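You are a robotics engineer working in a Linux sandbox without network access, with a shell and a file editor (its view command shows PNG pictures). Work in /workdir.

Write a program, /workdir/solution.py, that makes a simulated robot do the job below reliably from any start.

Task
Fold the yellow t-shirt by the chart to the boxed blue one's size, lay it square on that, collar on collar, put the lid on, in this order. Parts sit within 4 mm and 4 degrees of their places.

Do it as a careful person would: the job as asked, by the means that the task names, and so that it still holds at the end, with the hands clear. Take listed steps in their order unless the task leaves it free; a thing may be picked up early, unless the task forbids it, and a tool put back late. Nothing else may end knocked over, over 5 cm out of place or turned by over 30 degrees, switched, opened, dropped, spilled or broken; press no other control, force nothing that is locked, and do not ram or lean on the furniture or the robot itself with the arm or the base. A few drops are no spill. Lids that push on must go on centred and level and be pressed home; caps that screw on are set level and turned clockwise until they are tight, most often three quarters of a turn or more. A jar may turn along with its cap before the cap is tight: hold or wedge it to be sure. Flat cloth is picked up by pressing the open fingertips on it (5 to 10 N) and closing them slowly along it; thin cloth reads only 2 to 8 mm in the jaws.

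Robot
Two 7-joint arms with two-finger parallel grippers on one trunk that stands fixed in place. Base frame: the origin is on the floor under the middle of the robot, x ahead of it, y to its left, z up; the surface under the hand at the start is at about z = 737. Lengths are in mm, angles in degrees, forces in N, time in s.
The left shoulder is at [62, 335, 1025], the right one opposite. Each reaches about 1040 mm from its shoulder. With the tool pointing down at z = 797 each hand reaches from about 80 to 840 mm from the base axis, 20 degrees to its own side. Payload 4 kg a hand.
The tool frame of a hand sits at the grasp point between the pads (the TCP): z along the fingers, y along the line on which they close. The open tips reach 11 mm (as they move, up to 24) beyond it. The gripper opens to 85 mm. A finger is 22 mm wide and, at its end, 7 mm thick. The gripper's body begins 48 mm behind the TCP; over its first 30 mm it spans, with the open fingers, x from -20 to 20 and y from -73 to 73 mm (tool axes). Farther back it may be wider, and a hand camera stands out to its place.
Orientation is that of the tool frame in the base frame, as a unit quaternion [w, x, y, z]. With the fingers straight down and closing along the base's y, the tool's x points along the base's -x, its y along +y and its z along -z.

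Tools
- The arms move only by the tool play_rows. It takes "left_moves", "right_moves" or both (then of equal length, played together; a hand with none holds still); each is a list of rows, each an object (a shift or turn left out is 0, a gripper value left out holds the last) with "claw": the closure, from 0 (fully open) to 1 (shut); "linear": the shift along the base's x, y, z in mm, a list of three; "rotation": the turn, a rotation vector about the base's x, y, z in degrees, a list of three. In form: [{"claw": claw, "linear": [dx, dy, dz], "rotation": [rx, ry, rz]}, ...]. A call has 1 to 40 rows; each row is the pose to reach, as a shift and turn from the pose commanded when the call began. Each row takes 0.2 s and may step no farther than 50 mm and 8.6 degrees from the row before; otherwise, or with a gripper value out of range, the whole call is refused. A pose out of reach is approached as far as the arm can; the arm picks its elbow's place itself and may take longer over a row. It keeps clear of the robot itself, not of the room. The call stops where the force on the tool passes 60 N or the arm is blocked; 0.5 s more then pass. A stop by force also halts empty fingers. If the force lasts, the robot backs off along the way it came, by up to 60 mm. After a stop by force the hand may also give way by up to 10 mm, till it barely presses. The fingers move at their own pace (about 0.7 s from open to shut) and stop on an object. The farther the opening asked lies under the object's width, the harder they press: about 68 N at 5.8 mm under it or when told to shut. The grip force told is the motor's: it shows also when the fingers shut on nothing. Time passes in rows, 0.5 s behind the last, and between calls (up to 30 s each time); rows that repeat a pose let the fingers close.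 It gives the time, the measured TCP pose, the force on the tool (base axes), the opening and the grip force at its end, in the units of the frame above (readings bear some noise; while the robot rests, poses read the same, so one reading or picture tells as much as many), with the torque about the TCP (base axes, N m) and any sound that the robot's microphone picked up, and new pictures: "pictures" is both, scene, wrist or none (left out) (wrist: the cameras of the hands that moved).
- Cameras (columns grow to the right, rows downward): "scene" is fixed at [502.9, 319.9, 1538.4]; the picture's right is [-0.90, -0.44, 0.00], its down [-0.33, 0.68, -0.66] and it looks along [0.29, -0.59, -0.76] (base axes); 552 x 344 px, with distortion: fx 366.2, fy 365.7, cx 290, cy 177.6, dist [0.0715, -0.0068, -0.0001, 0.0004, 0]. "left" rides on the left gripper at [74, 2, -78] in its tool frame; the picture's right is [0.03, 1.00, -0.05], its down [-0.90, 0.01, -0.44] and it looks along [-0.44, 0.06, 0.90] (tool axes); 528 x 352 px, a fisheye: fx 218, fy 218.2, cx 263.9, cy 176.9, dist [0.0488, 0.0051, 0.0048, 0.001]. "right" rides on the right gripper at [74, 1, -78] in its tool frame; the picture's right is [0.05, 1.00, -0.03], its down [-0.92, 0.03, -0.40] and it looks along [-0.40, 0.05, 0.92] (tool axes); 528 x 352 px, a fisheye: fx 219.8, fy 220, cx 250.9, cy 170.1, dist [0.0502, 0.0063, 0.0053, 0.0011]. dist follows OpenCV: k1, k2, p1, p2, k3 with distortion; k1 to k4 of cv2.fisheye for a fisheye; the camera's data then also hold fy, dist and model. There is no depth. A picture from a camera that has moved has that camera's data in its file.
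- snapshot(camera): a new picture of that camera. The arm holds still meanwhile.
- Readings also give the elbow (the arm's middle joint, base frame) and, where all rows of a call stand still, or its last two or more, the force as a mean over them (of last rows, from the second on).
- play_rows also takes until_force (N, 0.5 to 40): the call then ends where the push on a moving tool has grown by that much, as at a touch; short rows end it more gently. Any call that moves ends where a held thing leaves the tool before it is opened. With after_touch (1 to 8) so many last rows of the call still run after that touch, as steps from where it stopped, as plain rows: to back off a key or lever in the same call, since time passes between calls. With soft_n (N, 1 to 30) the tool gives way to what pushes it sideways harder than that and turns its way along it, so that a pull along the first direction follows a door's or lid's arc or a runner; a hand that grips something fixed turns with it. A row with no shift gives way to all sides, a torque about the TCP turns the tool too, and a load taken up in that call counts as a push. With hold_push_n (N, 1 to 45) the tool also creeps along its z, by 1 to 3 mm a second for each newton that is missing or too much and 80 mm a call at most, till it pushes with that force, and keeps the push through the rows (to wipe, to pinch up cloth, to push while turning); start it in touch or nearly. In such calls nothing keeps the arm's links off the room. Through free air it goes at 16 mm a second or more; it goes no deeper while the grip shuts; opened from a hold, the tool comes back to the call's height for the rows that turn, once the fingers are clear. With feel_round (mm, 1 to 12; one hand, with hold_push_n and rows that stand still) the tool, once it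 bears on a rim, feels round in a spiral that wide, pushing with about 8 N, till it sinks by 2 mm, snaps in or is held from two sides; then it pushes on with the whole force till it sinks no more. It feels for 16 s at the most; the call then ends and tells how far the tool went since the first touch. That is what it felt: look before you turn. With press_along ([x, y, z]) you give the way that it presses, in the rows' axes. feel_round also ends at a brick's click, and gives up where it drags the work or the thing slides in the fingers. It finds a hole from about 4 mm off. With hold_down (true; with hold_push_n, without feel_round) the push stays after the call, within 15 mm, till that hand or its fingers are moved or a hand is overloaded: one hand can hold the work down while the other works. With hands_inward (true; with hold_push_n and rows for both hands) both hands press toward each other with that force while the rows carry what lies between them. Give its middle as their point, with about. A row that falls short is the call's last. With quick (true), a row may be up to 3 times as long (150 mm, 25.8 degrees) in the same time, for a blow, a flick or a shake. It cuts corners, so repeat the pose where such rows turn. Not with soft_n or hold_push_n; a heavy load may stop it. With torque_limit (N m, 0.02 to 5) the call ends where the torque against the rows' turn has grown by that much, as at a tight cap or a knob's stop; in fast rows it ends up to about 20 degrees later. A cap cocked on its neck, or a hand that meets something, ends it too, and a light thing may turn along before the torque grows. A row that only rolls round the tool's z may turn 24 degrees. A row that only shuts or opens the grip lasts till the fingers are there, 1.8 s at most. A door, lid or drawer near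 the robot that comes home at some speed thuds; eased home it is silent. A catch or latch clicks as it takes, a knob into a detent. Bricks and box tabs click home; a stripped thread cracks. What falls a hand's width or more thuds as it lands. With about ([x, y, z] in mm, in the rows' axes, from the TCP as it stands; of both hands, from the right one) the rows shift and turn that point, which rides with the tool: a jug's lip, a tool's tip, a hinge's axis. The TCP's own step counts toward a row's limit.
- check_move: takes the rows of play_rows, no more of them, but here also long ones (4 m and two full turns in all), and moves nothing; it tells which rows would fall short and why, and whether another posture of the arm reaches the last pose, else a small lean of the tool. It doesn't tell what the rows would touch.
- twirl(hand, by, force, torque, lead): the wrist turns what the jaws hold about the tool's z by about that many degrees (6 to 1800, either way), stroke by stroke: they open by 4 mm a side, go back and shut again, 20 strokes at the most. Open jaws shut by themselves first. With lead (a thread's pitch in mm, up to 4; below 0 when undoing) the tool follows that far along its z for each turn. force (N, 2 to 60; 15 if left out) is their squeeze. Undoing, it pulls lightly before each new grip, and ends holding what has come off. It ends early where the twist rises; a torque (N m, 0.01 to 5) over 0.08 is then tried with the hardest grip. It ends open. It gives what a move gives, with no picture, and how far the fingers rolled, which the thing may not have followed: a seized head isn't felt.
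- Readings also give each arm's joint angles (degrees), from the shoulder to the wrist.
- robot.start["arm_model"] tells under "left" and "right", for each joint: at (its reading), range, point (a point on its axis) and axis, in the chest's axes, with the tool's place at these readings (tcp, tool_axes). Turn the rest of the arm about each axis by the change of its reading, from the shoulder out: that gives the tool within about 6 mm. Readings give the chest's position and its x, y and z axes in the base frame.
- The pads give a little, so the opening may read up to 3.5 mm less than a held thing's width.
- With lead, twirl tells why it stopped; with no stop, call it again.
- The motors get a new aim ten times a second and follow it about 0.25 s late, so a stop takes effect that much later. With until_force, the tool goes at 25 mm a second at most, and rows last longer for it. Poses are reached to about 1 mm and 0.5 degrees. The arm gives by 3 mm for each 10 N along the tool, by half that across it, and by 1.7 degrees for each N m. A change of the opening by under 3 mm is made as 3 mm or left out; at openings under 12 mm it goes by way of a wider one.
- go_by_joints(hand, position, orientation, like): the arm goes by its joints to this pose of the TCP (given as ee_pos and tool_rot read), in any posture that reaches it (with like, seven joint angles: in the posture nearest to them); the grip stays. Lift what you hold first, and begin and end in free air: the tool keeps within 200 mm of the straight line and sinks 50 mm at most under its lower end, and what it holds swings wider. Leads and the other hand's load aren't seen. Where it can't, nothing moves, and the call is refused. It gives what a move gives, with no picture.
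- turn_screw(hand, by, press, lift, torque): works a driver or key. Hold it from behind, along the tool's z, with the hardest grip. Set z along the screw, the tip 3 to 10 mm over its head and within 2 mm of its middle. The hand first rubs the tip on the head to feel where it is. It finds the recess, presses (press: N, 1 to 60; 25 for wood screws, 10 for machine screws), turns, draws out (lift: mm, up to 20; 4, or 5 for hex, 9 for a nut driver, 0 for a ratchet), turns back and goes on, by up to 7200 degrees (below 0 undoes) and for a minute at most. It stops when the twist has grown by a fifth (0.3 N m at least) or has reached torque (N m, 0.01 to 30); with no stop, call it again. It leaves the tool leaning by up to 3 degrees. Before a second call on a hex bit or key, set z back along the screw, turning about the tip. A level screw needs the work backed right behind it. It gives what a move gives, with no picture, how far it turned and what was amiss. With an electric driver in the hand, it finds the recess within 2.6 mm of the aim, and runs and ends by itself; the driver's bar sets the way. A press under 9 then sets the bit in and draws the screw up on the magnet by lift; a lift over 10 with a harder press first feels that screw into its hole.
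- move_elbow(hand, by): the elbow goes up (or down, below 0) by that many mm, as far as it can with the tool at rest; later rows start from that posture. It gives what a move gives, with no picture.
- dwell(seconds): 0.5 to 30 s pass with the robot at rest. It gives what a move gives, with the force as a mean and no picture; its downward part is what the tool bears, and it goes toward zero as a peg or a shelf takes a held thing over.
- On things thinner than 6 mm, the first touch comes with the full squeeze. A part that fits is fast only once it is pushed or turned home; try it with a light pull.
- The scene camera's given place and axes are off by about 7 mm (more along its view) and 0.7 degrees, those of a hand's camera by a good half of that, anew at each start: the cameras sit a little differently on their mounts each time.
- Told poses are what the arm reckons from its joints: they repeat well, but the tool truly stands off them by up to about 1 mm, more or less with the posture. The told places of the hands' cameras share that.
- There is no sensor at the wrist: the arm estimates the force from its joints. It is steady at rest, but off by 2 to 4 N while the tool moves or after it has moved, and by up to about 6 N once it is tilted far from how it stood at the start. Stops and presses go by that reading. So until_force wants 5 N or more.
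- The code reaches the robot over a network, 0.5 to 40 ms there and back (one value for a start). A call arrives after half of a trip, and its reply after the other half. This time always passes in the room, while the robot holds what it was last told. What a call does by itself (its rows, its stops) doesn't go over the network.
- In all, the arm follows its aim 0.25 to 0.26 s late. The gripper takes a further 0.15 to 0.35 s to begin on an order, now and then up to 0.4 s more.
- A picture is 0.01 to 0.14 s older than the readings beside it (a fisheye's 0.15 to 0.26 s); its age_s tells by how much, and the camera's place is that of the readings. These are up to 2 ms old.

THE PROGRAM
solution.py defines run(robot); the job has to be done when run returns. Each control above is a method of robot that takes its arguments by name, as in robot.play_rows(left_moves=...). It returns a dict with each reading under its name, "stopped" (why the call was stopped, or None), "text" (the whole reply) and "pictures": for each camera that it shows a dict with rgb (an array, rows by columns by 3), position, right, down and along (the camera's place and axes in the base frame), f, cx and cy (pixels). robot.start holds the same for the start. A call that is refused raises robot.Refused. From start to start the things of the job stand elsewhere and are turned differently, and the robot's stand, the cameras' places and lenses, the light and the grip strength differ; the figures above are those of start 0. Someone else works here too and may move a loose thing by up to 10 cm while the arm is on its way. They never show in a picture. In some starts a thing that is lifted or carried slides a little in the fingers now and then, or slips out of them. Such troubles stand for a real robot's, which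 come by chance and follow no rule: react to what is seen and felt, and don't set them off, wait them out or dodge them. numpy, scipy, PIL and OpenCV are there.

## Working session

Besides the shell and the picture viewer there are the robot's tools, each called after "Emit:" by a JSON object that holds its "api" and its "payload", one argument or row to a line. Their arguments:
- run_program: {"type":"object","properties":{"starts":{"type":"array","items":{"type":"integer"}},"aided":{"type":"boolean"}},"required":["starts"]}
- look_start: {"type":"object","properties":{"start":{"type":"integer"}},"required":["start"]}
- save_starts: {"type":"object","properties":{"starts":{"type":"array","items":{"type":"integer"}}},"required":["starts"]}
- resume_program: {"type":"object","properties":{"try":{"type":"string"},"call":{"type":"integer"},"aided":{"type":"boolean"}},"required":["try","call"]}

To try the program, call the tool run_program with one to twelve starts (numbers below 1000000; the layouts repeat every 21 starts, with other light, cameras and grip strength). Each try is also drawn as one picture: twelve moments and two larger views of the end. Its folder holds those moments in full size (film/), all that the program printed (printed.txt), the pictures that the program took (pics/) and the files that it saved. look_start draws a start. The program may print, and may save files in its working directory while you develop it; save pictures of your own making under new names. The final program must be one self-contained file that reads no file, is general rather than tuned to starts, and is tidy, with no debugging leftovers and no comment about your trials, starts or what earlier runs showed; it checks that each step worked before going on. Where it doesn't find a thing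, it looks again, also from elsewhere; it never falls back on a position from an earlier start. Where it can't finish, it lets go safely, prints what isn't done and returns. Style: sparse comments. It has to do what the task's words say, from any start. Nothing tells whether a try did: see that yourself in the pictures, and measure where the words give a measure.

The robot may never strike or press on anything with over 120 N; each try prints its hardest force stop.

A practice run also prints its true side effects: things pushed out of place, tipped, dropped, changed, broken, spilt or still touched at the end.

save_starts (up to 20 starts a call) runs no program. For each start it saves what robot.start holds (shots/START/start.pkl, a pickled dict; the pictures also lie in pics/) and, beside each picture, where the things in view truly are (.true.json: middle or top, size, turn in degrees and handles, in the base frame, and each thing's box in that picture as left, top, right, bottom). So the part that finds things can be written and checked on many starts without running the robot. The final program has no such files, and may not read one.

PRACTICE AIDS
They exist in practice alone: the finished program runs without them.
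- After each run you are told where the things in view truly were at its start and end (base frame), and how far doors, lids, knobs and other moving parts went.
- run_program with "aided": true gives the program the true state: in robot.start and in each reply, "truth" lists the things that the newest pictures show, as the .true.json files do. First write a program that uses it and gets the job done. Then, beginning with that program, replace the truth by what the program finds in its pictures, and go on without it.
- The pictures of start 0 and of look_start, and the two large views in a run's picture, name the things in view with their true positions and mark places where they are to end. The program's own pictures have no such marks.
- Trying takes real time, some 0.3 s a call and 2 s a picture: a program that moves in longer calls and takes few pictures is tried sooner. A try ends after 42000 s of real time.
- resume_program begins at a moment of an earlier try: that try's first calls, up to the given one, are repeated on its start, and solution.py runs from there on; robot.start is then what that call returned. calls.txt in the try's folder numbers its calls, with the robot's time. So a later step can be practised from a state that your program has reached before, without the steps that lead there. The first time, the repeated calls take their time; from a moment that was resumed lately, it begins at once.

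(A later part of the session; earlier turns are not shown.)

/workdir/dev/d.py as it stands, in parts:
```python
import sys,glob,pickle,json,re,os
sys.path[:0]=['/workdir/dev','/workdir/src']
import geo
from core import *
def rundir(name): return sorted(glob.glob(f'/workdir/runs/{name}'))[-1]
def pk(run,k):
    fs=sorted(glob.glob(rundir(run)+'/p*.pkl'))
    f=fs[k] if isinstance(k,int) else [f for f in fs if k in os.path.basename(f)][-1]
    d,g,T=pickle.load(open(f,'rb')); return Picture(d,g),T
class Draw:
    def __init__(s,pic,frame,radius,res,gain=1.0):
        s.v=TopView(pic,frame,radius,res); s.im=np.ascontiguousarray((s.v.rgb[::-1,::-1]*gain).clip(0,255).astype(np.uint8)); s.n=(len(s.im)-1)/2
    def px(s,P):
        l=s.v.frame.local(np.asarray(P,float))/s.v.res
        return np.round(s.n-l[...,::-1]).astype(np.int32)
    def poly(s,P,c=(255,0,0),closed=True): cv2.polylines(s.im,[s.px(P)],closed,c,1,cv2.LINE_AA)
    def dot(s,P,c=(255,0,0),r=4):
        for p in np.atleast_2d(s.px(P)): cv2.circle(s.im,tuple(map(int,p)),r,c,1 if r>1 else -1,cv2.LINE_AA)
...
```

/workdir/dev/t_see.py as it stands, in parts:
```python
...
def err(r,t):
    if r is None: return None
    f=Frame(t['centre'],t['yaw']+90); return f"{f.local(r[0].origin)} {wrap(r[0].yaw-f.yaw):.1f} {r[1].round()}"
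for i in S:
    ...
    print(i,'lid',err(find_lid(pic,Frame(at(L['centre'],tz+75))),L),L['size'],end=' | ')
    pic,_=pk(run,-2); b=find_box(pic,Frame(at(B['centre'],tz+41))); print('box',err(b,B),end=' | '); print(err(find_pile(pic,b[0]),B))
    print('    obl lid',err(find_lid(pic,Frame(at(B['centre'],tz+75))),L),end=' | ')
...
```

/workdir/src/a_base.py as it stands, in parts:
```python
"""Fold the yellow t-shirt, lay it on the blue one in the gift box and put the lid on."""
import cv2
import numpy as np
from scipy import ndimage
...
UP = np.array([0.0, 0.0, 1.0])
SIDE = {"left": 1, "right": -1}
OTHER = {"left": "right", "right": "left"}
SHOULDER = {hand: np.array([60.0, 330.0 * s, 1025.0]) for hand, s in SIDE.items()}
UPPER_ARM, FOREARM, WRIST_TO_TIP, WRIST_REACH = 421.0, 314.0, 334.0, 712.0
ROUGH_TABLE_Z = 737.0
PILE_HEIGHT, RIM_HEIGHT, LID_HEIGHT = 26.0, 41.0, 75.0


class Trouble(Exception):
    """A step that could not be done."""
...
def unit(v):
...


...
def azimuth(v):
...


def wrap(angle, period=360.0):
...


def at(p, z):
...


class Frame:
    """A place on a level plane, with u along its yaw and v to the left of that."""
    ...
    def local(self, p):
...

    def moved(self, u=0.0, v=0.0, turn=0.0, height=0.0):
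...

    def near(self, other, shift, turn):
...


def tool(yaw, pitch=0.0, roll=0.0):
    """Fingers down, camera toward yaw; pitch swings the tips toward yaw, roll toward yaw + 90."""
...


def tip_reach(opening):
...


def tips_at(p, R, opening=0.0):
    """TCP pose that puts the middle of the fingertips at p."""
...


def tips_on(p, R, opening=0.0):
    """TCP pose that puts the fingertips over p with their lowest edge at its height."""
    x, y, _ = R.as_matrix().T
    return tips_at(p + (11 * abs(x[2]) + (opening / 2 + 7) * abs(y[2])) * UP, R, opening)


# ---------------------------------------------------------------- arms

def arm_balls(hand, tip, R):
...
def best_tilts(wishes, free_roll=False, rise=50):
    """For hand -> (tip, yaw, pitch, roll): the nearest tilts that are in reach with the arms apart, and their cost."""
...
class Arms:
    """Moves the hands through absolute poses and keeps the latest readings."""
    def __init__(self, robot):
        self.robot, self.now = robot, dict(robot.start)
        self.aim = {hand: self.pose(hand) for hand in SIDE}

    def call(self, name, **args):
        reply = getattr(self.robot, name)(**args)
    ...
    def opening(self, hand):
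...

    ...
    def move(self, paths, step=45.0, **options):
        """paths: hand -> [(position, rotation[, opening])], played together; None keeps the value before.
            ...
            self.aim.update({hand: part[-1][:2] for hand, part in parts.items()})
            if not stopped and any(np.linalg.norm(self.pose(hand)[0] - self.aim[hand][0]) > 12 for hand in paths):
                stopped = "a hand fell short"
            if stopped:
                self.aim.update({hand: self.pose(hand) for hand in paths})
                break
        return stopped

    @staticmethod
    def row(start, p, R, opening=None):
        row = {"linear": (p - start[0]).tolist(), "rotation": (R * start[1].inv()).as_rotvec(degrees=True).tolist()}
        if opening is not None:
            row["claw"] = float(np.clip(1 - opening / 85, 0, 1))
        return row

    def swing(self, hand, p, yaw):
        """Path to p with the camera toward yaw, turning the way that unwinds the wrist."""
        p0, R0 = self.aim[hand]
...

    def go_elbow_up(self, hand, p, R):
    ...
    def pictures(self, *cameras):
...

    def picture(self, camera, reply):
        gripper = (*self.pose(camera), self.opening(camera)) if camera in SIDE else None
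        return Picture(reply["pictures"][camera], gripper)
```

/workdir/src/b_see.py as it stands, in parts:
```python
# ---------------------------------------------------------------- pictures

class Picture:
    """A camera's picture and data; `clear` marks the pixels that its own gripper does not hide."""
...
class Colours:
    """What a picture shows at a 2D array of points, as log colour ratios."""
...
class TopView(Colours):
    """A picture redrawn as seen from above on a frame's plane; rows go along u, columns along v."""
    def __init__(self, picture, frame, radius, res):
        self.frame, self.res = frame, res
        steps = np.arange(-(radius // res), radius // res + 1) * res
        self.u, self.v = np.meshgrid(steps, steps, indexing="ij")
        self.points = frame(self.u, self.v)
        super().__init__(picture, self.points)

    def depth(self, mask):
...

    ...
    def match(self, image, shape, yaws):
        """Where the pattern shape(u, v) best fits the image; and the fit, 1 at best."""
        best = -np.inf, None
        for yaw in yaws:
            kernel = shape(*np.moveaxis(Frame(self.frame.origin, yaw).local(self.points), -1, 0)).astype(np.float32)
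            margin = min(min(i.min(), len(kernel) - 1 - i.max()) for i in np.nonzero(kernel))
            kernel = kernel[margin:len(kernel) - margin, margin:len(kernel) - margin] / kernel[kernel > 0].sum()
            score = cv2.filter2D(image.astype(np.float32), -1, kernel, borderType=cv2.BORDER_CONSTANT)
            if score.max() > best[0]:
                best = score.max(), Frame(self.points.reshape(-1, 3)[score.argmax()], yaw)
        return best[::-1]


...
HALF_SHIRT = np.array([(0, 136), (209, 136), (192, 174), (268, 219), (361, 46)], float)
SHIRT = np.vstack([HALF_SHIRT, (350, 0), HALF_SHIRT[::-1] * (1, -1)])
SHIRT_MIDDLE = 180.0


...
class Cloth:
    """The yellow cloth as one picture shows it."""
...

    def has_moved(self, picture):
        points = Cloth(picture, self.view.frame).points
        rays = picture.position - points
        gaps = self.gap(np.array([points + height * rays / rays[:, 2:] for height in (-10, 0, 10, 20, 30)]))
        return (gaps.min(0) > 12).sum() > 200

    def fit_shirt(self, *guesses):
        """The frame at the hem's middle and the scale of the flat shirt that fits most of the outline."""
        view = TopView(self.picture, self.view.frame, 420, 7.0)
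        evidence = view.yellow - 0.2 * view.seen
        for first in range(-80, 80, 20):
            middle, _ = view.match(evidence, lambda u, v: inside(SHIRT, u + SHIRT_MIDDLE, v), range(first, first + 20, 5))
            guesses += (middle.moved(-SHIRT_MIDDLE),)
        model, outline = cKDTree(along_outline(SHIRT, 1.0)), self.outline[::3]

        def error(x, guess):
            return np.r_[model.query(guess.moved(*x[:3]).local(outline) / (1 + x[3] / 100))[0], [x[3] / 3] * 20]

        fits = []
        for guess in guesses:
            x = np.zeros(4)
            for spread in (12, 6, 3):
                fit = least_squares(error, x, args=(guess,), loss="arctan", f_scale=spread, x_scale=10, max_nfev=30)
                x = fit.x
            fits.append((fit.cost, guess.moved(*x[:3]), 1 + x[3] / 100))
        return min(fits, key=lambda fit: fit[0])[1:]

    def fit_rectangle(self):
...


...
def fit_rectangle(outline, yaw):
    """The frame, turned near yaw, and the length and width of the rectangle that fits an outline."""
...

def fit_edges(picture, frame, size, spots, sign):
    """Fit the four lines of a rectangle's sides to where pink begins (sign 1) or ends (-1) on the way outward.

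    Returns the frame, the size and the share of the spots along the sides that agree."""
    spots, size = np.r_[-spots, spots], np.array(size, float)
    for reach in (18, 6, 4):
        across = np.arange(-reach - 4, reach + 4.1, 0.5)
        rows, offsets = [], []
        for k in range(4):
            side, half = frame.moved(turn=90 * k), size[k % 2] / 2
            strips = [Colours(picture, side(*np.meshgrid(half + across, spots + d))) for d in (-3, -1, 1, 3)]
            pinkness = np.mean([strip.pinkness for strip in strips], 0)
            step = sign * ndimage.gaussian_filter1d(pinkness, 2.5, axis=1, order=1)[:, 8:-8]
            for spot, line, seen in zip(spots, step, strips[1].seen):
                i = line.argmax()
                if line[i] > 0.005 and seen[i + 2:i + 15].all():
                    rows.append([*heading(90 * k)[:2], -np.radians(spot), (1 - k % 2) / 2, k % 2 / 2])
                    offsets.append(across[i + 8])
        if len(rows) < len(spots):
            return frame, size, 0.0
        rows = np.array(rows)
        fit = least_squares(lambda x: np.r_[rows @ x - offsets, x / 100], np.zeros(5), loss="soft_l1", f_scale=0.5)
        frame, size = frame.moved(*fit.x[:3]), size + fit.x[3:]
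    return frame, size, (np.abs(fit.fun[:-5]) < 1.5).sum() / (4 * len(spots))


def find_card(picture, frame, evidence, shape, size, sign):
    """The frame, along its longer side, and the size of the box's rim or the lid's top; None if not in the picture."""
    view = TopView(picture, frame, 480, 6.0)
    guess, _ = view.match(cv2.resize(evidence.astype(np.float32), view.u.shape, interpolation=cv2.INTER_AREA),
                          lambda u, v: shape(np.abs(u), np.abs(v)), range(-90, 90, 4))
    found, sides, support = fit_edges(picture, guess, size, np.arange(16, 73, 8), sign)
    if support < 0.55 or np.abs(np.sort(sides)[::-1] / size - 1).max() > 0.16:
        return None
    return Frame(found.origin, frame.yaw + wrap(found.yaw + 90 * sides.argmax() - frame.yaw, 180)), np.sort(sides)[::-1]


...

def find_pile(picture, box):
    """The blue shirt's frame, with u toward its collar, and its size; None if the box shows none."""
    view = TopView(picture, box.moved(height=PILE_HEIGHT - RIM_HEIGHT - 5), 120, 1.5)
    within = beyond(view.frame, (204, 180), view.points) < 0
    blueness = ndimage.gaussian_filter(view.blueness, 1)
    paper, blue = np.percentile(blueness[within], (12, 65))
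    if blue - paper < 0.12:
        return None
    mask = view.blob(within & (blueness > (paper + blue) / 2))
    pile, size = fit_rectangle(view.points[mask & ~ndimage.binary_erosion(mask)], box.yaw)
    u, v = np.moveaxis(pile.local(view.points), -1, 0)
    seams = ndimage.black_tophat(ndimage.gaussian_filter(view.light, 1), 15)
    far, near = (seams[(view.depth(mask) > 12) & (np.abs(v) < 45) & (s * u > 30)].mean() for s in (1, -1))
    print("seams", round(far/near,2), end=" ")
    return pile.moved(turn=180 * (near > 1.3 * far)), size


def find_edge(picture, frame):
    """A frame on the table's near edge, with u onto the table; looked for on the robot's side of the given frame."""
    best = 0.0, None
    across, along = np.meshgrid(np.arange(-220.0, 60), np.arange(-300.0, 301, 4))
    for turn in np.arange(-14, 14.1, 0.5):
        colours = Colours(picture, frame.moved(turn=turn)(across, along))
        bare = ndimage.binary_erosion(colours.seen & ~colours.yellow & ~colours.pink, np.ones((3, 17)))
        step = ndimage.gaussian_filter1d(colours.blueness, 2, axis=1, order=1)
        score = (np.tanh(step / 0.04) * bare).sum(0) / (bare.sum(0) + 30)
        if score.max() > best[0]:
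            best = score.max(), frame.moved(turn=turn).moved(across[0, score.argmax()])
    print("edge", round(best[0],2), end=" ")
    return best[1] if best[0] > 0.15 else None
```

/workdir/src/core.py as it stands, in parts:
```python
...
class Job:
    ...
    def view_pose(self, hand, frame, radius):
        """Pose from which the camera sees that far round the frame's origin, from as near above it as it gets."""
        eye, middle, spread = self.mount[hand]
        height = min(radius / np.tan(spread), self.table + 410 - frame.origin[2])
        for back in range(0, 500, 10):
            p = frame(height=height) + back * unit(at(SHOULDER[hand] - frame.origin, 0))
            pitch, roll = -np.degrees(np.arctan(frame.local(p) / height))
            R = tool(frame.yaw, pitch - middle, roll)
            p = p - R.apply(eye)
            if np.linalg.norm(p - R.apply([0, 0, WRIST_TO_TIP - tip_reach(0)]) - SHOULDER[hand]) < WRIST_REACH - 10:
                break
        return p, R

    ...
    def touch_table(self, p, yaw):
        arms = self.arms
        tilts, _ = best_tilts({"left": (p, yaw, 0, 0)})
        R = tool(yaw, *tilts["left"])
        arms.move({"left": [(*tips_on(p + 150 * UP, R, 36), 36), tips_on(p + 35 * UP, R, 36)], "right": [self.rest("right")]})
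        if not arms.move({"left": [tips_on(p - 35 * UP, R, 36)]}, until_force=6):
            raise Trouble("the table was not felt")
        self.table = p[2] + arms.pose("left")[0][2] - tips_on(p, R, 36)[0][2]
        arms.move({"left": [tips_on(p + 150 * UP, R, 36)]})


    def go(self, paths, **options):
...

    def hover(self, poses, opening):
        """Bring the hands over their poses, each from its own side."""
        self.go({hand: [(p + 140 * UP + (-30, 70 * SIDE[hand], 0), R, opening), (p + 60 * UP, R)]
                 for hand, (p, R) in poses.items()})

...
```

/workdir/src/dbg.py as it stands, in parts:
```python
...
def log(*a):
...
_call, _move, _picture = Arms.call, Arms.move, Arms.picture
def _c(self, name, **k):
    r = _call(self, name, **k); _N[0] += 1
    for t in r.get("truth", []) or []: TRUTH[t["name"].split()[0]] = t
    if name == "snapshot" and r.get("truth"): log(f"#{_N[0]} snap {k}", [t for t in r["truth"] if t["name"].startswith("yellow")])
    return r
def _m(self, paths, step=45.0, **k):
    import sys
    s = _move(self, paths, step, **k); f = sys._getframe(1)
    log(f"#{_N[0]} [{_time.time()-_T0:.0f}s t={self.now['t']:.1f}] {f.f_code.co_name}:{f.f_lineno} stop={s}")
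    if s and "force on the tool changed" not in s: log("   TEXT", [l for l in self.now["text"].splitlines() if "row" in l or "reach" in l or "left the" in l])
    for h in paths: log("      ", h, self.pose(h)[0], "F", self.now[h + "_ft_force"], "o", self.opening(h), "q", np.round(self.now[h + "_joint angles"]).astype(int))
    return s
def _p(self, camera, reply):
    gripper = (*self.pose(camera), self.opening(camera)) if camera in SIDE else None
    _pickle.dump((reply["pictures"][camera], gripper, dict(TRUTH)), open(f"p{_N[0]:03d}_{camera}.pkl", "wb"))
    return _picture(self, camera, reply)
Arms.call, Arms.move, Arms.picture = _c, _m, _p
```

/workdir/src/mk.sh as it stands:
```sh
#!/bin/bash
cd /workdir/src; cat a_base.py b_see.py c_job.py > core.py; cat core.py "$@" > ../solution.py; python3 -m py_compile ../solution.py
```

```bash
cd /workdir/src && python3 - <<'E'
s=open('b_see.py').read()
i,j=s.index("def find_card("),s.index("def find_pile(")
s=s[:i]+'''def search(view, evidence, shape):
    """The rough frame of a pattern that is symmetric in u and v."""
    coarse = TopView(view.picture, view.frame, 480, 6.0)
    evidence = cv2.resize(evidence.astype(np.float32), coarse.u.shape, interpolation=cv2.INTER_AREA)
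    return coarse.match(evidence, lambda u, v: shape(np.abs(u), np.abs(v)), range(-90, 90, 4))


def lengthwise(frame, size, yaw):
    """The frame turned along the longer side, the way nearer to yaw."""
    return Frame(frame.origin, yaw + wrap(frame.yaw + 90 * np.argmax(size) - yaw, 180))


def find_box(picture, frame):
    """The frame of the box's rim, or None."""
    def rim(u, v):
        out = np.maximum(u - 103, v - 91)
        return (1 - (out / 11) ** 2).clip(0) - 0.2 * (out < -15)

    view = TopView(picture, frame, 482, 2.0)
    ridge = ndimage.white_tophat(ndimage.gaussian_filter(view.pinkness, 0.7), 7) * (view.rgb[..., 0] > 40)
    guess = search(view, ((ridge - 0.04) / 0.08).clip(0, 1), rim)
    box, size, support = fit_edges(picture, guess, BOX_INSIDE, np.arange(16, 73, 8))
    if support > 0.55 and np.abs(np.sort(size)[::-1] / BOX_INSIDE - 1).max() < 0.16:
        return lengthwise(box, size, frame.yaw)
    return None


def fit_ribbon(picture, guess):
    cross, widths, support = fit_edges(picture, guess, (16, 16), np.arange(40, 89, 6))
    return cross if support > 0.4 and np.abs(widths - 16).max() < 6 else None


def find_lid(picture, frame):
    """The frame of the ribbon's cross on the lid, or None."""
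    def top(u, v):
        out, ribbon = np.maximum(u - 110, v - 98), np.minimum(u, v) < 8
        return (out < 0) * (1 - 5.0 * ribbon)

    view = TopView(picture, frame, 482, 2.0)
    lid = fit_ribbon(picture, search(view, view.pink, top))
    if not lid:
        return None
    strip = np.meshgrid(np.arange(30.0, 150), (-60, -40, -20, 20, 40, 60))
    runs = [np.cumprod(Colours(picture, lid.moved(turn=90 * k)(*strip)).pink.mean(0) > 0.4).sum() for k in range(4)]
    return lengthwise(lid, np.minimum(runs[:2], runs[2:]), frame.yaw)


'''+s[j:]
s=s.replace("def fit_edges(picture, frame, size, spots, sign):","def fit_edges(picture, frame, size, spots):").replace("pink begins (sign 1) or ends (-1) on","pink begins on").replace("step = sign * ndimage","step = ndimage")
s=s.replace("self.frame, self.res = frame, res","self.picture, self.frame, self.res = picture, frame, res")
s=s.replace("best fits the image; and the fit, 1 at best.","best fits the image.").replace("return best[::-1]","return best[1]").replace("middle, _ = view.match","middle = view.match")
s=s.replace('''    print("seams", round(far/near,2), end=" ")\n''','').replace('''    print("edge", round(best[0],2), end=" ")\n''','')
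s=s.replace('''    def has_moved(self''','''    def room(self, points):
        """How far each point lies from the box and the lid."""
        pink = self.view.points[ndimage.binary_opening(self.view.pink)]
        return cKDTree(pink[:, :2]).query(points[..., :2])[0]

    def has_moved(self''')
open('b_see.py','w').write(s)
s=open('a_base.py').read()
s=s.replace("26.0, 41.0, 75.0\n","26.0, 41.0, 75.0\nBOX_INSIDE = (201.0, 177.0)\n")
s=s.replace('''        self.aim = {hand: self.pose(hand) for hand in SIDE}
''','''        self.aim = {hand: self.pose(hand) for hand in SIDE}
        self.camera_error = {hand: np.zeros(3) for hand in SIDE}
''')
s=s.replace('''        gripper = (*self.pose(camera), self.opening(camera)) if camera in SIDE else None
        return Picture(reply["pictures"][camera], gripper)
''','''        data = reply["pictures"][camera]
        if camera not in SIDE:
            return Picture(data)
        p, R = self.pose(camera)
        position = data["position"] - R.apply(self.camera_error[camera])
        return Picture({**data, "position": position}, (p, R, self.opening(camera)))
''')
s=s.replace('''    @staticmethod
    def row(''','''    def go(self, paths, step=45.0):
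        stopped = self.move(paths, step)
        if stopped:
            raise Trouble(stopped)

    @staticmethod
    def row(''')
open('a_base.py','w').write(s)
s=open('dbg.py').read()
s=s.replace('''    _pickle.dump((reply["pictures"][camera], gripper, dict(TRUTH)), open(f"p{_N[0]:03d}_{camera}.pkl", "wb"))
    return _picture(self, camera, reply)''','''    r = _picture(self, camera, reply)
    _pickle.dump((r.data, gripper, dict(TRUTH)), open(f"p{_N[0]:03d}_{camera}.pkl", "wb"))
    return r''').replace('''f = sys._getframe(1)''','''f = sys._getframe(1)
    if f.f_code.co_name == "go": f = f.f_back''').replace('''[t for t in r["truth"] if t["name"].startswith("yellow")]''','''[list(t.values())[1:] for t in r["truth"] if t["name"].startswith("yellow")]''')
s+='''
np.set_printoptions(precision=1, suppress=True, linewidth=200, legacy="1.25")
Frame.__repr__ = lambda f: f"F({f.origin}, {f.yaw:.1f})"
def _trace(owner, name):
    get, put = (owner.__getitem__, owner.__setitem__) if isinstance(owner, dict) else (lambda n: getattr(owner, n), lambda n, v: setattr(owner, n, v))
    fn = get(name)
    def w(*a, **k):
        if owner is Job:
            log(f"#{_N[0]} >>> {name}")
            plain = lambda v: ("F", v.origin, v.yaw) if isinstance(v, Frame) else v
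            _pickle.dump(({n: plain(v) for n, v in vars(a[0]).items() if n not in ("arms", "first")}, a[0].arms.camera_error), open(f"state{_N[0]:03d}.pk", "wb"))
        r = fn(*a, **k); log(f"#{_N[0]} === {name} ->", r); return r
    put(name, w)
for _n in "find_box find_lid find_pile find_edge fit_ribbon".split(): _trace(globals(), _n)
for _n in "fit_shirt fit_rectangle has_moved".split(): _trace(Cloth, _n)
for _n in "survey calibrate spread stroke fold_side fold_hem slide pick_up lay_in settle put_lid_on".split():
    if hasattr(Job, _n): _trace(Job, _n)
'''
open('dbg.py','w').write(s)
E
cat > c_job.py <<'E'
# ---------------------------------------------------------------- the job

class Job:
    def __init__(self, robot):
        self.arms = arms = Arms(robot)
        self.first = {camera: arms.picture(camera, robot.start) for camera in robot.start["pictures"]}
        self.table, self.scale = ROUGH_TABLE_Z, 1.0
        self.shirt = self.packet = self.edge = self.box = self.lid = self.pile_in_box = self.pile_size = None
        self.window = {}
        for hand in SIDE:
            picture, (p, R) = self.first[hand], arms.pose(hand)
            eye, along = R.inv().apply([picture.position - p, picture.axes[2]])
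            top = np.arctan2(along[0], along[2]) + 0.96 * picture.data["cy"] / picture.data["fy"]
            tips = np.arctan2(11 - eye[0], 11 - eye[2])
            self.window[hand] = eye, np.degrees(top + tips) / 2, (top - tips) / 2

    # ------------------------------------------------------------ getting about

    def rest(self, hand):
        return np.array([430, 370 * SIDE[hand], self.table + 260]), tool(0)

    def hover(self, poses, opening):
        """Bring the hands over their poses, each from its own side."""
        self.arms.go({hand: [(p + 140 * UP + (-30, 70 * SIDE[hand], 0), R, opening), (p + 60 * UP, R)]
                      for hand, (p, R) in poses.items()})

    def withdraw(self):
        paths = {}
        for hand, (p, _) in self.arms.aim.items():
            if p[2] < self.table + 170:
                home = unit(at(SHOULDER[hand] - p, 0))
                paths[hand] = [(at(p + 15 * home, max(p[2], self.table + 110)), None),
                               (at(p + 50 * home + (0, 50 * SIDE[hand], 0), self.table + 190), None)]
        if paths:
            self.arms.move(paths)

    def view_pose(self, hand, frame, radius):
        """Pose from which the camera sees that far round the frame's origin, from as near above it as it gets."""
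        eye, middle, spread = self.window[hand]
        height = min(radius / np.tan(spread), self.table + 410 - frame.origin[2])
        for back in range(0, 500, 10):
            p = frame(height=height) + back * unit(at(SHOULDER[hand] - frame.origin, 0))
            pitch, roll = -np.degrees(np.arctan(frame.local(p) / height))
            R = tool(frame.yaw, pitch - middle, roll)
            p = p - R.apply(eye)
            if np.linalg.norm(p - R.apply([0, 0, WRIST_TO_TIP - tip_reach(0)]) - SHOULDER[hand]) < WRIST_REACH - 10:
                break
        return p, R

    def look(self, frame, radius, hand=None):
        hand = hand or min(SIDE, key=lambda h: np.linalg.norm(frame.origin - SHOULDER[h]))
        self.withdraw()
        self.arms.move({hand: [(*self.view_pose(hand, frame, radius), 85)],
                        OTHER[hand]: [(*self.rest(OTHER[hand]), 85)]})
        return self.arms.pictures(hand)[0]

    def level(self, frame, height):
        return Frame(at(frame.origin, self.table + height), frame.yaw)

    # ------------------------------------------------------------ finding things

    def spot_yellow(self, pictures):
        views = [TopView(picture, Frame([650, -100, self.table]), 750, 10.0) for picture in pictures]
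        votes = ndimage.gaussian_filter(sum(view.yellow.astype(float) for view in views), 6)
        return [Frame(views[0].points.reshape(-1, 3)[votes.argmax()])] if votes.max() > 0.4 else []

    def see_cloth(self, guesses, height, radius, hand=None):
        """The yellow cloth, seen whole and from above."""
        for guess in guesses + [Frame([650, y, 0]) for y in (0, -300, 300)]:
            frame = self.level(guess, height)
            for tries in range(3):
                cloth = Cloth(self.look(frame, radius + 25 * tries, hand), frame)
                if cloth.area < 10000:
                    break
                middle = Frame(cloth.points.mean(0), frame.yaw)
                if middle.near(frame, 90, 1) and (cloth.whole or tries):
                    return cloth
                frame = middle
        raise Trouble("the yellow t-shirt is not in sight")

    def see_shirt(self):
        cloth = self.see_cloth([self.shirt.moved(SHIRT_MIDDLE + 8)], 3, 195)
        self.shirt, self.scale = cloth.fit_shirt(self.level(self.shirt, 3))
        return cloth

    def see_packet(self, height, radius, hand=None):
        cloth = self.see_cloth([self.packet], height, radius, hand)
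        self.packet, size = cloth.fit_rectangle()
        return cloth, size

    def locate(self, name, finder, height, guess):
        """The frame of the box or the lid, measured from straight above it, and that picture."""
        places = [(guess, 135)] * bool(guess) + [(self.edge.moved(200, v), 200) for v in (-350, -580, -100, 150)]
        for place, radius in places:
            frame = self.level(place, height)
            for _ in range(4):
                picture = self.look(frame, radius, "right")
                found = finder(picture, Frame(frame.origin, self.edge.yaw))
                if not found:
                    break
                if radius == 135 and found.near(frame, 12, 4):
                    return found, picture
                frame, radius = found, 135
        raise Trouble(f"the {name} is not in sight")

    def see_box(self):
        self.box, picture = self.locate("box", find_box, RIM_HEIGHT, self.box)
        return picture

    def see_lid(self):
        self.lid, picture = self.locate("lid", find_lid, LID_HEIGHT, self.lid)
        return picture

    @property
    def pile(self):
        return self.level(self.box.moved(*self.pile_in_box), PILE_HEIGHT)

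    def touch_table(self, cloth):
        spots = [self.level(self.shirt, 0)(u, v) for v in (230, 290, -190) for u in (60, 130)]
        p = max(spots, key=lambda spot: min(cloth.gap(spot), cloth.room(spot) / 2, 60))
        R = tool(self.shirt.yaw, *best_tilts({"left": (p, self.shirt.yaw, 0, 0)})[0]["left"])
        tcp, _ = tips_on(p, R, 36)
        self.arms.go({"left": [(tcp + 150 * UP, R, 36), (tcp + 35 * UP, R)], "right": [self.rest("right")]})
        if not self.arms.move({"left": [(tcp - 40 * UP, R)]}, until_force=6):
            raise Trouble("the table was not felt")
        self.table += self.arms.pose("left")[0][2] - tcp[2]

    def calibrate(self):
        """See the box with the hand turned three ways, to learn how the right camera really sits."""
        rows, places = [], []
        for turn in (-75, 0, 75):
            frame = Frame(self.box.origin, azimuth(self.box.origin - SHOULDER["right"]) + turn)
            box = find_box(self.look(frame, 140, "right"), self.box)
            if not box:
                return False
            rows += list(np.c_[self.arms.pose("right")[1].as_matrix()[:2, :2], np.eye(2)])
            places += list(box.origin[:2])
        x, misfit = np.linalg.lstsq(rows, places, rcond=None)[:2]
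        log("calib", x, misfit)
        if misfit.sum() > 6 or np.hypot(*x[:2]) > 15:
            return False
        self.arms.camera_error["right"][:2] += x[:2]
        return True

    def survey(self):
        self.arms.go({hand: self.arms.swing(hand, self.rest(hand)[0], 0) for hand in SIDE})
        cloth = self.see_cloth(self.spot_yellow(self.first.values()), 3, 250)
        self.shirt, _ = cloth.fit_shirt()
        self.touch_table(cloth)
        for u in (100, 30, 160):
            hem = self.level(self.shirt, 0)
            self.edge = self.edge or find_edge(self.look(hem.moved(u), 190), hem)
        if not self.edge:
            raise Trouble("the table's edge is not in sight")
        for _ in range(3):
            self.see_box()
            if self.calibrate():
                break
        found = find_pile(self.see_box(), self.box) or find_pile(self.look(self.box.moved(turn=40), 160, "right"), self.box)
        if not found:
            raise Trouble("the blue t-shirt is not in sight")
        pile, self.pile_size = found
        self.pile_in_box = *self.box.local(pile.origin), pile.yaw - self.box.yaw

    # ------------------------------------------------------------ laying the shirt flat

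    def stroke(self, cloth, goal):
        """Pin the shirt with one hand and sweep the turned-over part out to goal with the other."""
        gap = cloth.gap(goal)
        crease = cloth.outline[np.linalg.norm(cloth.outline - goal, axis=1) < 1.2 * gap + 10]
        way = unit(goal - crease.mean(0))
        track = at(goal, self.table + 3.5) + np.outer(np.arange(-2 * gap - 15, 11), way)
        track = track[:max(np.cumprod(cloth.room(track) > 22).sum(), 2)]
        start, end = track[0], track[-1]
        places = cloth.view.points[cloth.view.depth(cloth.mask) > 35]
        apart = np.linalg.norm(places - start, axis=1)
        behind = (goal - places) @ way / np.linalg.norm(goal - places, axis=1)
        pin = at(places[np.argmax(behind + np.minimum(apart, 130) / 200 + apart / 3000)], self.table - 1)
        plans = []
        for hand, holder in OTHER.items():
            outward = azimuth(start - SHOULDER[hand])
            yaws = [outward + wrap(azimuth(way) + turn - outward) for turn in (90, -90)]
            for yaw, pin_yaw in product(yaws, (self.shirt.yaw, self.shirt.yaw + 70 * SIDE[holder])):
                if abs(yaw - outward) < 125:
                    first, cost = best_tilts({hand: (start, yaw, 0, 0), holder: (pin, pin_yaw, 0, 0)}, True)
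                    last, more = best_tilts({hand: (end, yaw, *first[hand])}, True)
                    plans.append((cost + more, hand, yaw, first[hand], last[hand], tool(pin_yaw, *first[holder])))
        _, hand, yaw, first, last, R = min(plans, key=lambda plan: plan[0])
        log("stroke", _, hand, yaw, first, last, self.shirt.local(np.array([pin, start, end])).round())
        sweep = [tips_on(start + s * (end - start), tool(yaw, *(first + s * (last - first))))
                 for s in np.linspace(0, 1, len(track) // 24 + 2)]
        poses = {hand: sweep[0], OTHER[hand]: tips_on(pin, R)}
        self.hover(poses, 0)
        if not self.come_down(cloth, poses):
            return
        self.arms.move({hand: sweep[1:]})

    def come_down(self, cloth, poses):
        if any(cloth.has_moved(picture) for picture in self.arms.pictures(*poses)):
            return False
        return not self.arms.move({hand: [(p + h * UP, R) for h in (16, 6, 0)] for hand, (p, R) in poses.items()})

    def spread(self, sides):
        """Smooth the shirt until the given sides lie flat. Returns the cloth as it then lies."""
        marks = np.vstack([SHIRT_MARKS * (1, side) for side in sides])
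        before = np.full(len(marks), np.inf)
        for _ in range(8):
            cloth = self.see_shirt()
            goals = self.shirt(*self.scale * marks.T)
            gaps = cloth.gap(goals)
            log("gaps", gaps)
            # A small tuck that a stroke leaves as it is lies underneath; it opens when its side is turned over.
            gaps[(gaps < 40) & (np.abs(gaps - before) < 5)] = 0
            if gaps.max() < 11:
                return cloth
            before[gaps.argmax()] = gaps.max()
            self.stroke(cloth, goals[gaps.argmax()])
        raise Trouble("the t-shirt would not lie flat")

    # ------------------------------------------------------------ folding

    def pinch(self, cloth, grips, outward):
        """Pinch up cloth at hand -> (point, rotation). The inner finger stays put, so the shirt is not dragged."""
        def pose(hand, opening):
            p, R = grips[hand]
            return tips_on(at(p + outward * opening / 2, self.table - 1), R, opening)

        poses = {hand: pose(hand, 36) for hand in grips}
        self.hover(poses, 36)
        if not self.come_down(cloth, poses):
            return False
        self.arms.move({hand: [(*pose(hand, o), o) for o in (27, 18, 9, 0)] + [(None, None)] for hand in grips})
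        if all(map(self.holds, grips)):
            return True
        self.release(outward)
        return False

    def holds(self, hand):
        return self.arms.opening(hand) > 0.7

    def release(self, way):
        """Open while sliding on, so that the trailing finger wipes the pinched edge flat."""
        steps = ((3, 1), (6, 2), (12, 3), (25, 4), (40, 10), (25, 50))
        self.arms.move({hand: [(p + s * way + h * UP, None, 30) for s, h in steps]
                        for hand, (p, _) in self.arms.aim.items()})

    def turn_over(self, arcs, way):
        """Carry the pinched edge along its arcs and let it go; if a hand loses it, lay it back."""
        if not self.arms.move({hand: arc[1:] for hand, arc in arcs.items()}) and all(map(self.holds, arcs)):
            self.release(way)
            return True
        reached = np.argmin([np.linalg.norm(p - self.arms.pose("left")[0]) for p, _ in arcs["left"]])
        self.arms.move({hand: arc[reached::-1] for hand, arc in arcs.items()})
        self.release(-way)
        return False

    def side_arcs(self, side, grips, crease):
        """Arcs that carry hand -> (u, v) over the crease, and their cost."""
        yaw = self.shirt.yaw

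        def point(hand, angle):
            u, v = grips[hand]
            radius, landing = v - crease, 10 + u / 33
            height = 0.75 * radius * np.sin(angle) + landing * angle / np.pi
            return at(self.shirt(u, side * (crease + radius * np.cos(angle))), self.table + height)

        first, cost = best_tilts({h: (point(h, 0), yaw, 0, 0) for h in grips})
        last, more = best_tilts({h: (point(h, np.pi) - 30 * side * self.shirt.v, yaw, first[h][0], 32 * side)
                                 for h in grips}, True)
        middle, _ = best_tilts({h: (point(h, np.pi / 2), yaw, *(first[h] + last[h]) / 2) for h in grips}, True, 0)
        log("side", grips, first, middle, last, cost, _, more)
        return cost + more, {h: arc(partial(point, h), yaw, (first[h], middle[h], last[h]), 10) for h in grips}

    def fold_side(self, side, last):
        half = self.pile_size[1] / 2
        for _ in range(4):
            cloth = self.spread([side] if last else [side, -side])
            outward = side * self.shirt.v
            tuck = cloth.gap(self.shirt(0, side * self.scale * HALF_SHIRT[0, 1]))
            sleeve, hem = self.scale * np.array([(264, 191), (max(28, 18 + tuck), 114)])
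            # The first fold also draws the shirt away from the box, to make room for the second.
            room = cloth.room(self.shirt(sleeve[0], -side * sleeve[1]))
            pull = 0 if last or room > 75 else 85 - room
            self.shirt = self.shirt.moved(v=side * pull)
            _, arcs = min((self.side_arcs(side, {hand: sleeve, OTHER[hand]: hem}, half + 5) for hand in SIDE),
                          key=lambda plan: plan[0])
            grips = {hand: (tips_of(*arc[0]) - pull * outward, arc[0][1]) for hand, arc in arcs.items()}
            if not self.pinch(cloth, grips, outward):
                continue
            if pull:
                self.arms.move({hand: [(arc[0][0] + 6 * UP - s * outward, None) for s in (pull - 4, 0)]
                                for hand, arc in arcs.items()}, step=20)
            if self.turn_over(arcs, -outward):
                cloth = self.see_shirt()
                reach = np.percentile(side * self.shirt.local(cloth.outline)[:, 1], 97)
                log("reach", reach, half)
                if abs(reach - half) < 15:
                    return
        raise Trouble("a side would not fold in neatly")

    def fold_hem(self):
        self.packet = self.shirt.moved(SHIRT_MIDDLE)
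        for _ in range(4):
            cloth, (length, width) = self.see_packet(7, 195)
            hem, yaw = self.level(self.packet.moved(-length / 2), 0), self.packet.yaw
            crease = length / 2 - 2
            radius, pull = crease - 26, max(self.edge.local(hem(crease))[0] - 15, 20)
            spots = {hand: hem(26, s * (width / 2 - 26)) for hand, s in SIDE.items()}

            def point(hand, angle):
                along, height = radius * (1 - np.cos(angle)) - pull, 0.72 * radius * np.sin(angle) + 20
                return spots[hand] + along * hem.u + height * UP

            first, _ = best_tilts({h: (spots[h], yaw + 90 * s, -20, 0) for h, s in SIDE.items()})
            last, more = best_tilts({h: (point(h, np.pi) + 30 * hem.u, yaw + 90 * s, first[h][0], 32 * s)
                                  for h, s in SIDE.items()}, True)
            log("hem", first, last, _, more, pull)
            arcs = {h: arc(partial(point, h), yaw + 90 * s, (first[h], first[h], last[h]), 12) for h, s in SIDE.items()}
            if not self.pinch(cloth, {hand: (spots[hand], arcs[hand][0][1]) for hand in SIDE}, -hem.u):
                continue
            self.arms.move({hand: [(p + 15 * (UP - hem.u), None), arcs[hand][0]]
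                            for hand, (p, _) in self.arms.aim.items()}, step=30)
            if self.turn_over(arcs, hem.u):
                self.packet = hem.moved(1.5 * crease - pull)
                return
            break
        raise Trouble("the hem would not fold up neatly")

    # ------------------------------------------------------------ into the box

    def slide(self, size, shift):
        """Press the open fingertips on the packet and slide it over the table."""
        p = at(self.packet(115 - size[0] / 2), self.table + 2)
        plans = [best_tilts({hand: (p + s * shift, self.packet.yaw, 0, 0)}) for hand in SIDE for s in (0, 1)]
        tilts, _ = min((max(plans[i:i + 2], key=lambda plan: plan[1]) for i in (0, 2)), key=lambda plan: plan[1])
        (hand, tilt), = tilts.items()
        tcp, R = tips_on(p, tool(self.packet.yaw, *tilt), 70)
        self.arms.go({hand: [(tcp + 120 * UP, R, 70), (tcp + 33 * UP, R)], OTHER[hand]: [self.rest(OTHER[hand])]})
        self.arms.move({hand: [(tcp, R)]}, until_force=6)
        self.arms.move({hand: [(self.arms.aim[hand][0] + shift, None)]}, step=18)

    def pick_up(self):
        """Slide the packet's fold out over the table's edge and take it by its faces."""
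        for _ in range(6):
            cloth, size = self.see_packet(14, 140, "right")
            if np.abs(size - self.pile_size).max() > 35:
                raise Trouble("the folded t-shirt is not the blue one's size")
            self.edge = find_edge(cloth.picture, self.edge.moved(80, self.edge.local(self.packet.origin)[1])) or self.edge
            fold = self.level(self.packet.moved(-size[0] / 2), 0)
            overhang = -self.edge.local(fold.origin)[0]
            if abs(overhang - OVERHANG) > 8:
                aside = np.clip(min(fold.origin[1], cloth.room(cloth.outline).min() - 70), 0, 120)
                self.slide(size, (overhang - OVERHANG) * self.edge.u - aside * self.edge.v)
                continue
            grip = fold.moved(overhang - 8)

            def pose(u, v, height, roll):
                return tips_at(grip(u, v, height), tool(grip.yaw + 90, 0, -roll))

            self.arms.go({"right": [pose(0, -60, 200, 0)]})
            self.arms.go_elbow_up("right", *pose(-42, -60, 130, 30))
            self.arms.go({"right": [pose(-47, 0, 70, 55), pose(-42, 0, 8, 76), pose(0, 0, 0, 76)]})
            self.arms.go({"right": [(*pose(0, 0, 3 * k, 76), 85 - 85 * k / 4) for k in range(1, 5)] + [(None, None)]})
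            self.arms.go({"right": [pose(23, 0, 70, 55), pose(48, -20, 130, 25), pose(48, -60, 215, 0)]}, step=30)
            return size[0] - overhang + 8, size[0]
        raise Trouble("the folded t-shirt could not be taken up")

    def lay_in(self):
        free, length = self.pick_up()
        p, R = self.arms.aim["right"]
        over = tips_at(self.pile(150, 0, free + 50), tool(self.pile.yaw - 90))
        self.arms.go({"right": [((p + over[0]) / 2, tool((self.packet.yaw + self.pile.yaw) / 2)), over]})
        find_box(self.arms.pictures("right")[0], self.box)
        pile, R = self.pile, tool(self.pile.yaw - 90, 0, 25)
        end = length / 2 - free + LAY_SHIFT

        def pose(s, height):
            return tips_at(pile(end + s, 0, height), R)

        self.arms.go({"right": [pose(170, free + 31), pose(167, free - 4), pose(125, free - 14)]}, step=30)
        self.arms.go({"right": [pose(75, 105), pose(50, 80), pose(20, 48), pose(0, 26)]}, step=25)
        self.arms.go({"right": [(*pose(-5, 26), 25), (*pose(-13, 28), 45), pose(-23, 32), pose(-35, 45), pose(-55, 80)]}, step=20)
        picture = self.see_box()
        packet, size = Cloth(picture, self.level(self.pile, PILE_HEIGHT + 14), 250).fit_rectangle()
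        log("RESULT", self.pile.local(packet.origin), packet.yaw - self.pile.yaw, size, self.pile_size)

    # ------------------------------------------------------------ the lid

    def put_lid_on(self):
        arms = self.arms
        self.lid = find_lid(self.see_box(), self.level(self.box, LID_HEIGHT))
        self.see_lid()
        lid, box = self.lid, self.box
        pitch = max(best_tilts({"right": (at(f.origin, self.table + 130), f.yaw, 8, 0)})[0]["right"][0] for f in (lid, box))
        tcp, R = tips_on(lid.origin, tool(lid.yaw, pitch), 45)
        arms.go({"right": [(tcp + 60 * UP, R, 70)]})
        fit_ribbon(arms.pictures("right")[0], lid)
        arms.go({"right": [(tcp + 14 * UP, R)]})
        arms.move({"right": [(tcp - 20 * UP, R)]}, until_force=5)
        grip = at(tcp, arms.pose("right")[0][2] + 8)
        lid = lid.moved(height=grip[2] - 8 - tips_on(lid.origin, R, 70)[0][2])
        arms.go({"right": [(grip, R)]})
        before = fit_ribbon(arms.pictures("right")[0], lid)
        arms.go({"right": [(grip, R, 0)]})
        arms.go({"right": [(grip + 100 * UP, R)]}, step=30)

        def pose(frame, height):
            turn = Rot.from_euler("z", frame.yaw - lid.yaw, degrees=True)
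            return at(frame(*lid.local(grip)), grip[2] + height), turn * R

        arms.go({"right": [pose(box, 100), pose(box, 80)]}, step=30)
        expected = Frame(at(box(*lid.local(before.origin)), lid.origin[2] + 80), box.yaw + before.yaw - lid.yaw)
        now = fit_ribbon(arms.pictures("right")[0], expected)
        goal = box.moved(*now.local(expected.origin), expected.yaw - now.yaw)
        log("inhand", now.local(expected.origin), expected.yaw - now.yaw)
        arms.go({"right": [pose(goal, 50)]}, step=20)
        arms.move({"right": [pose(goal, -6)]}, until_force=8)
        log("SEAT", arms.pose("right")[0][2] - grip[2])
        arms.go({"right": [(None, None, 70), (arms.aim["right"][0] + 50 * UP, None)]})
        self.lid = self.level(box, LID_HEIGHT)
        self.see_lid()
        log("LID", box.local(self.lid.origin), self.lid.yaw - box.yaw)
        arms.go({"right": [self.rest("right")]})


def run(robot):
    job = Job(robot)
    job.survey()
    job.fold_side(1, False)
    job.fold_side(-1, True)
    job.fold_hem()
    job.lay_in()
    job.put_lid_on()
E
python3 - <<'E'
s=open('a_base.py').read()
s=s.replace("import cv2\n","from functools import partial\nfrom itertools import product\n\nimport cv2\n",1)
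s=s.replace("BOX_INSIDE = (201.0, 177.0)\n","BOX_INSIDE = (201.0, 177.0)\nOVERHANG = 45.0\nLAY_SHIFT = 20.0\n")
s=s.replace('''def tips_on(''','''def tips_of(p, R):
    return p + R.apply([0, 0, tip_reach(0)])


def tips_on(''')
s=s.replace('''# ---------------------------------------------------------------- arms
''','''def arc(point, yaw, tilts, steps):
    """Poses along point(0 to pi), tilted as given for the start, the middle and the end."""
    return [tips_on(point(s * np.pi), tool(yaw, *(np.interp(s, (0, 0.5, 1), t) for t in np.transpose(tilts))))
            for s in np.linspace(0, 1, steps + 1)]


# ---------------------------------------------------------------- arms
''')
open('a_base.py','w').write(s)
s=open('b_see.py').read()
s=s.replace("SHIRT_MIDDLE = 180.0\n","SHIRT_MARKS = np.array([HALF_SHIRT[0], 0.3 * HALF_SHIRT[2] + 0.7 * HALF_SHIRT[3], HALF_SHIRT[4]])\nSHIRT_MIDDLE = 180.0\n")
open('b_see.py','w').write(s)
E
./mk.sh dbg.py; cd ..; sed -i 's/return f"{f.local(r\[0\].origin)} {wrap(r\[0\].yaw-f.yaw):.1f} {r\[1\].round()}"/r=r[0] if isinstance(r,tuple) else r; return f"{f.local(r.origin)} {wrap(r.yaw-f.yaw):.1f}"/; s/find_pile(pic,b\[0\])/find_pile(pic,b)/' dev/t_see.py; python3 dev/t_see.py | grep lid | cut -c1-150
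```

```text
1 lid [ 1.2 -3.6] 0.7 [198.0, 222.0, 101.0] | box [ 1.8 -4. ] 0.3 | [-3.5 -4.6] -0.5
    obl lid None | ov lid [ 7.1 -3.6] 0.6 ov box [-0.5 -5.8] 0.3 | sh box [6.7 5.3] 0.5
2 lid [-2.3 -0.5] -0.1 [207.0, 233.0, 105.0] | box [-2.3 -1.1] 0.0 | [-7.6 -1.3] -0.8
    obl lid [-4.6 -6.7] -90.1 | ov lid [ 1.2 -3. ] -90.2 ov box [-8.2  0.4] 0.1 | sh box [ 5.8 14.9] 0.8
3 lid [0.6 4.1] -0.5 [196.0, 220.0, 100.0] | box [0.4 3.8] 0.1 | [-4.9  4.1] -1.1
    obl lid [-1.2 -2.7] -0.8 | ov lid [-2.7 -0.5] -0.6 ov box [-2.9  7.3] 0.3 | sh box [ 1.5 11.7] 0.6
4 lid [ 2.  -0.1] 0.5 [202.0, 227.0, 103.0] | box [ 2.5 -0.1] 0.8 | [-2.9 -0.4] -0.0
    obl lid [ 3.6 -1.1] 0.6 | ov lid [5.  1.1] 90.7 ov box [-5.4 -5.9] 0.6 | sh box [ -1.3 -14.7] 0.9
5 lid [-2.   0.8] 0.3 [194.0, 218.0, 99.0] | box [-1.3 -0.1] 0.1 | [-6.7 -0.2] -0.9
    obl lid [-3.4  8.7] 0.3 | ov lid [-3.9  4. ] 0.4 ov box [-6.7 -6.2] 0.1 | sh box [-3.6  5.8] 0.4
6 lid [0.7 3. ] -0.3 [199.0, 223.0, 101.0] | box [-0.5  3.4] 0.7 | [-6.1  3.5] -0.5
    obl lid [2.3 4.2] -0.1 | ov lid [3.6 2.9] -0.2 ov box [-5.4 -0.7] 0.5 | sh box [-2.1 12. ] 0.3
7 lid [1.3 1.8] 0.1 [209.0, 235.0, 106.0] | box [0.7 1.8] -0.1 | [-4.7  1.4] -1.0
    obl lid [ 0.5 -5.4] 0.1 | ov lid [ 1.2 -3.8] 0.2 ov box [14.5  6.8] 90.0 | sh box [0.4 8.6] 0.0
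10 lid [2.5 6.7] -0.2 [207.0, 232.0, 105.0] | box [2.6 5.7] 0.5 | [-2.7  5.7] -0.3
    obl lid [1.4 5.2] 89.4 | ov lid None ov box [17.   1.3] -89.7 | sh box [7.4 3.1] 1.5
11 lid [ 6.3 -0.7] 0.1 [195.0, 219.0, 99.0] | box [ 5.9 -0.4] 0.3 | [ 0.3 -0.8] -0.7
    obl lid [ 7.5 -8. ] 0.2 | ov lid [  8.6 -11.9] 0.2 ov box [3.7 1.8] 0.4 | sh box [7.4 3.5] 0.5
13 lid [ 0.2 -3.1] 0.1 [196.0, 220.0, 100.0] | box [ 0.6 -3. ] -0.2 | [-4.8 -3. ] -1.0
    obl lid [-0.  -0.7] -0.1 | ov lid [ 0.4 -1.9] 0.1 ov box [-4.2 -2.2] -0.3 | sh box [1.1 8.3] -0.2
15 lid [1.7 1.5] 0.8 [206.0, 232.0, 105.0] | box [2.2 1. ] -0.1 | [-3.1  0.6] -0.8
    obl lid [ 3.  -5.5] 0.7 | ov lid [10.6 -2.3] -89.1 ov box [-1.1 -1.4] 0.2 | sh box [-20.5   9.8] -91.0
18 lid [1.8 1.7] 0.2 [202.0, 227.0, 103.0] | box [1.2 0.8] -0.0 | [-4.1  0.6] -1.0
    obl lid [ 1.5 -5.1] 90.7 | ov lid [ 2.8 -3.2] 0.4 ov box [-0.8 -0.3] -0.3 | sh box [1.2 6.1] 0.2
```

```bash
cd /workdir/src && sed -i 's/LAY_SHIFT = 20.0/LAY_SHIFT = 12.0/' a_base.py && sed -i 's/pose(170, free + 31), pose(167, free - 4), pose(125, free - 14)/pose(170, free + 39), pose(167, free + 4), pose(125, free - 6)/; s/self.pile(150, 0, free + 50)/self.pile(150, 0, free + 58)/' c_job.py && ./mk.sh dbg.py
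```

```text
(no output)
```

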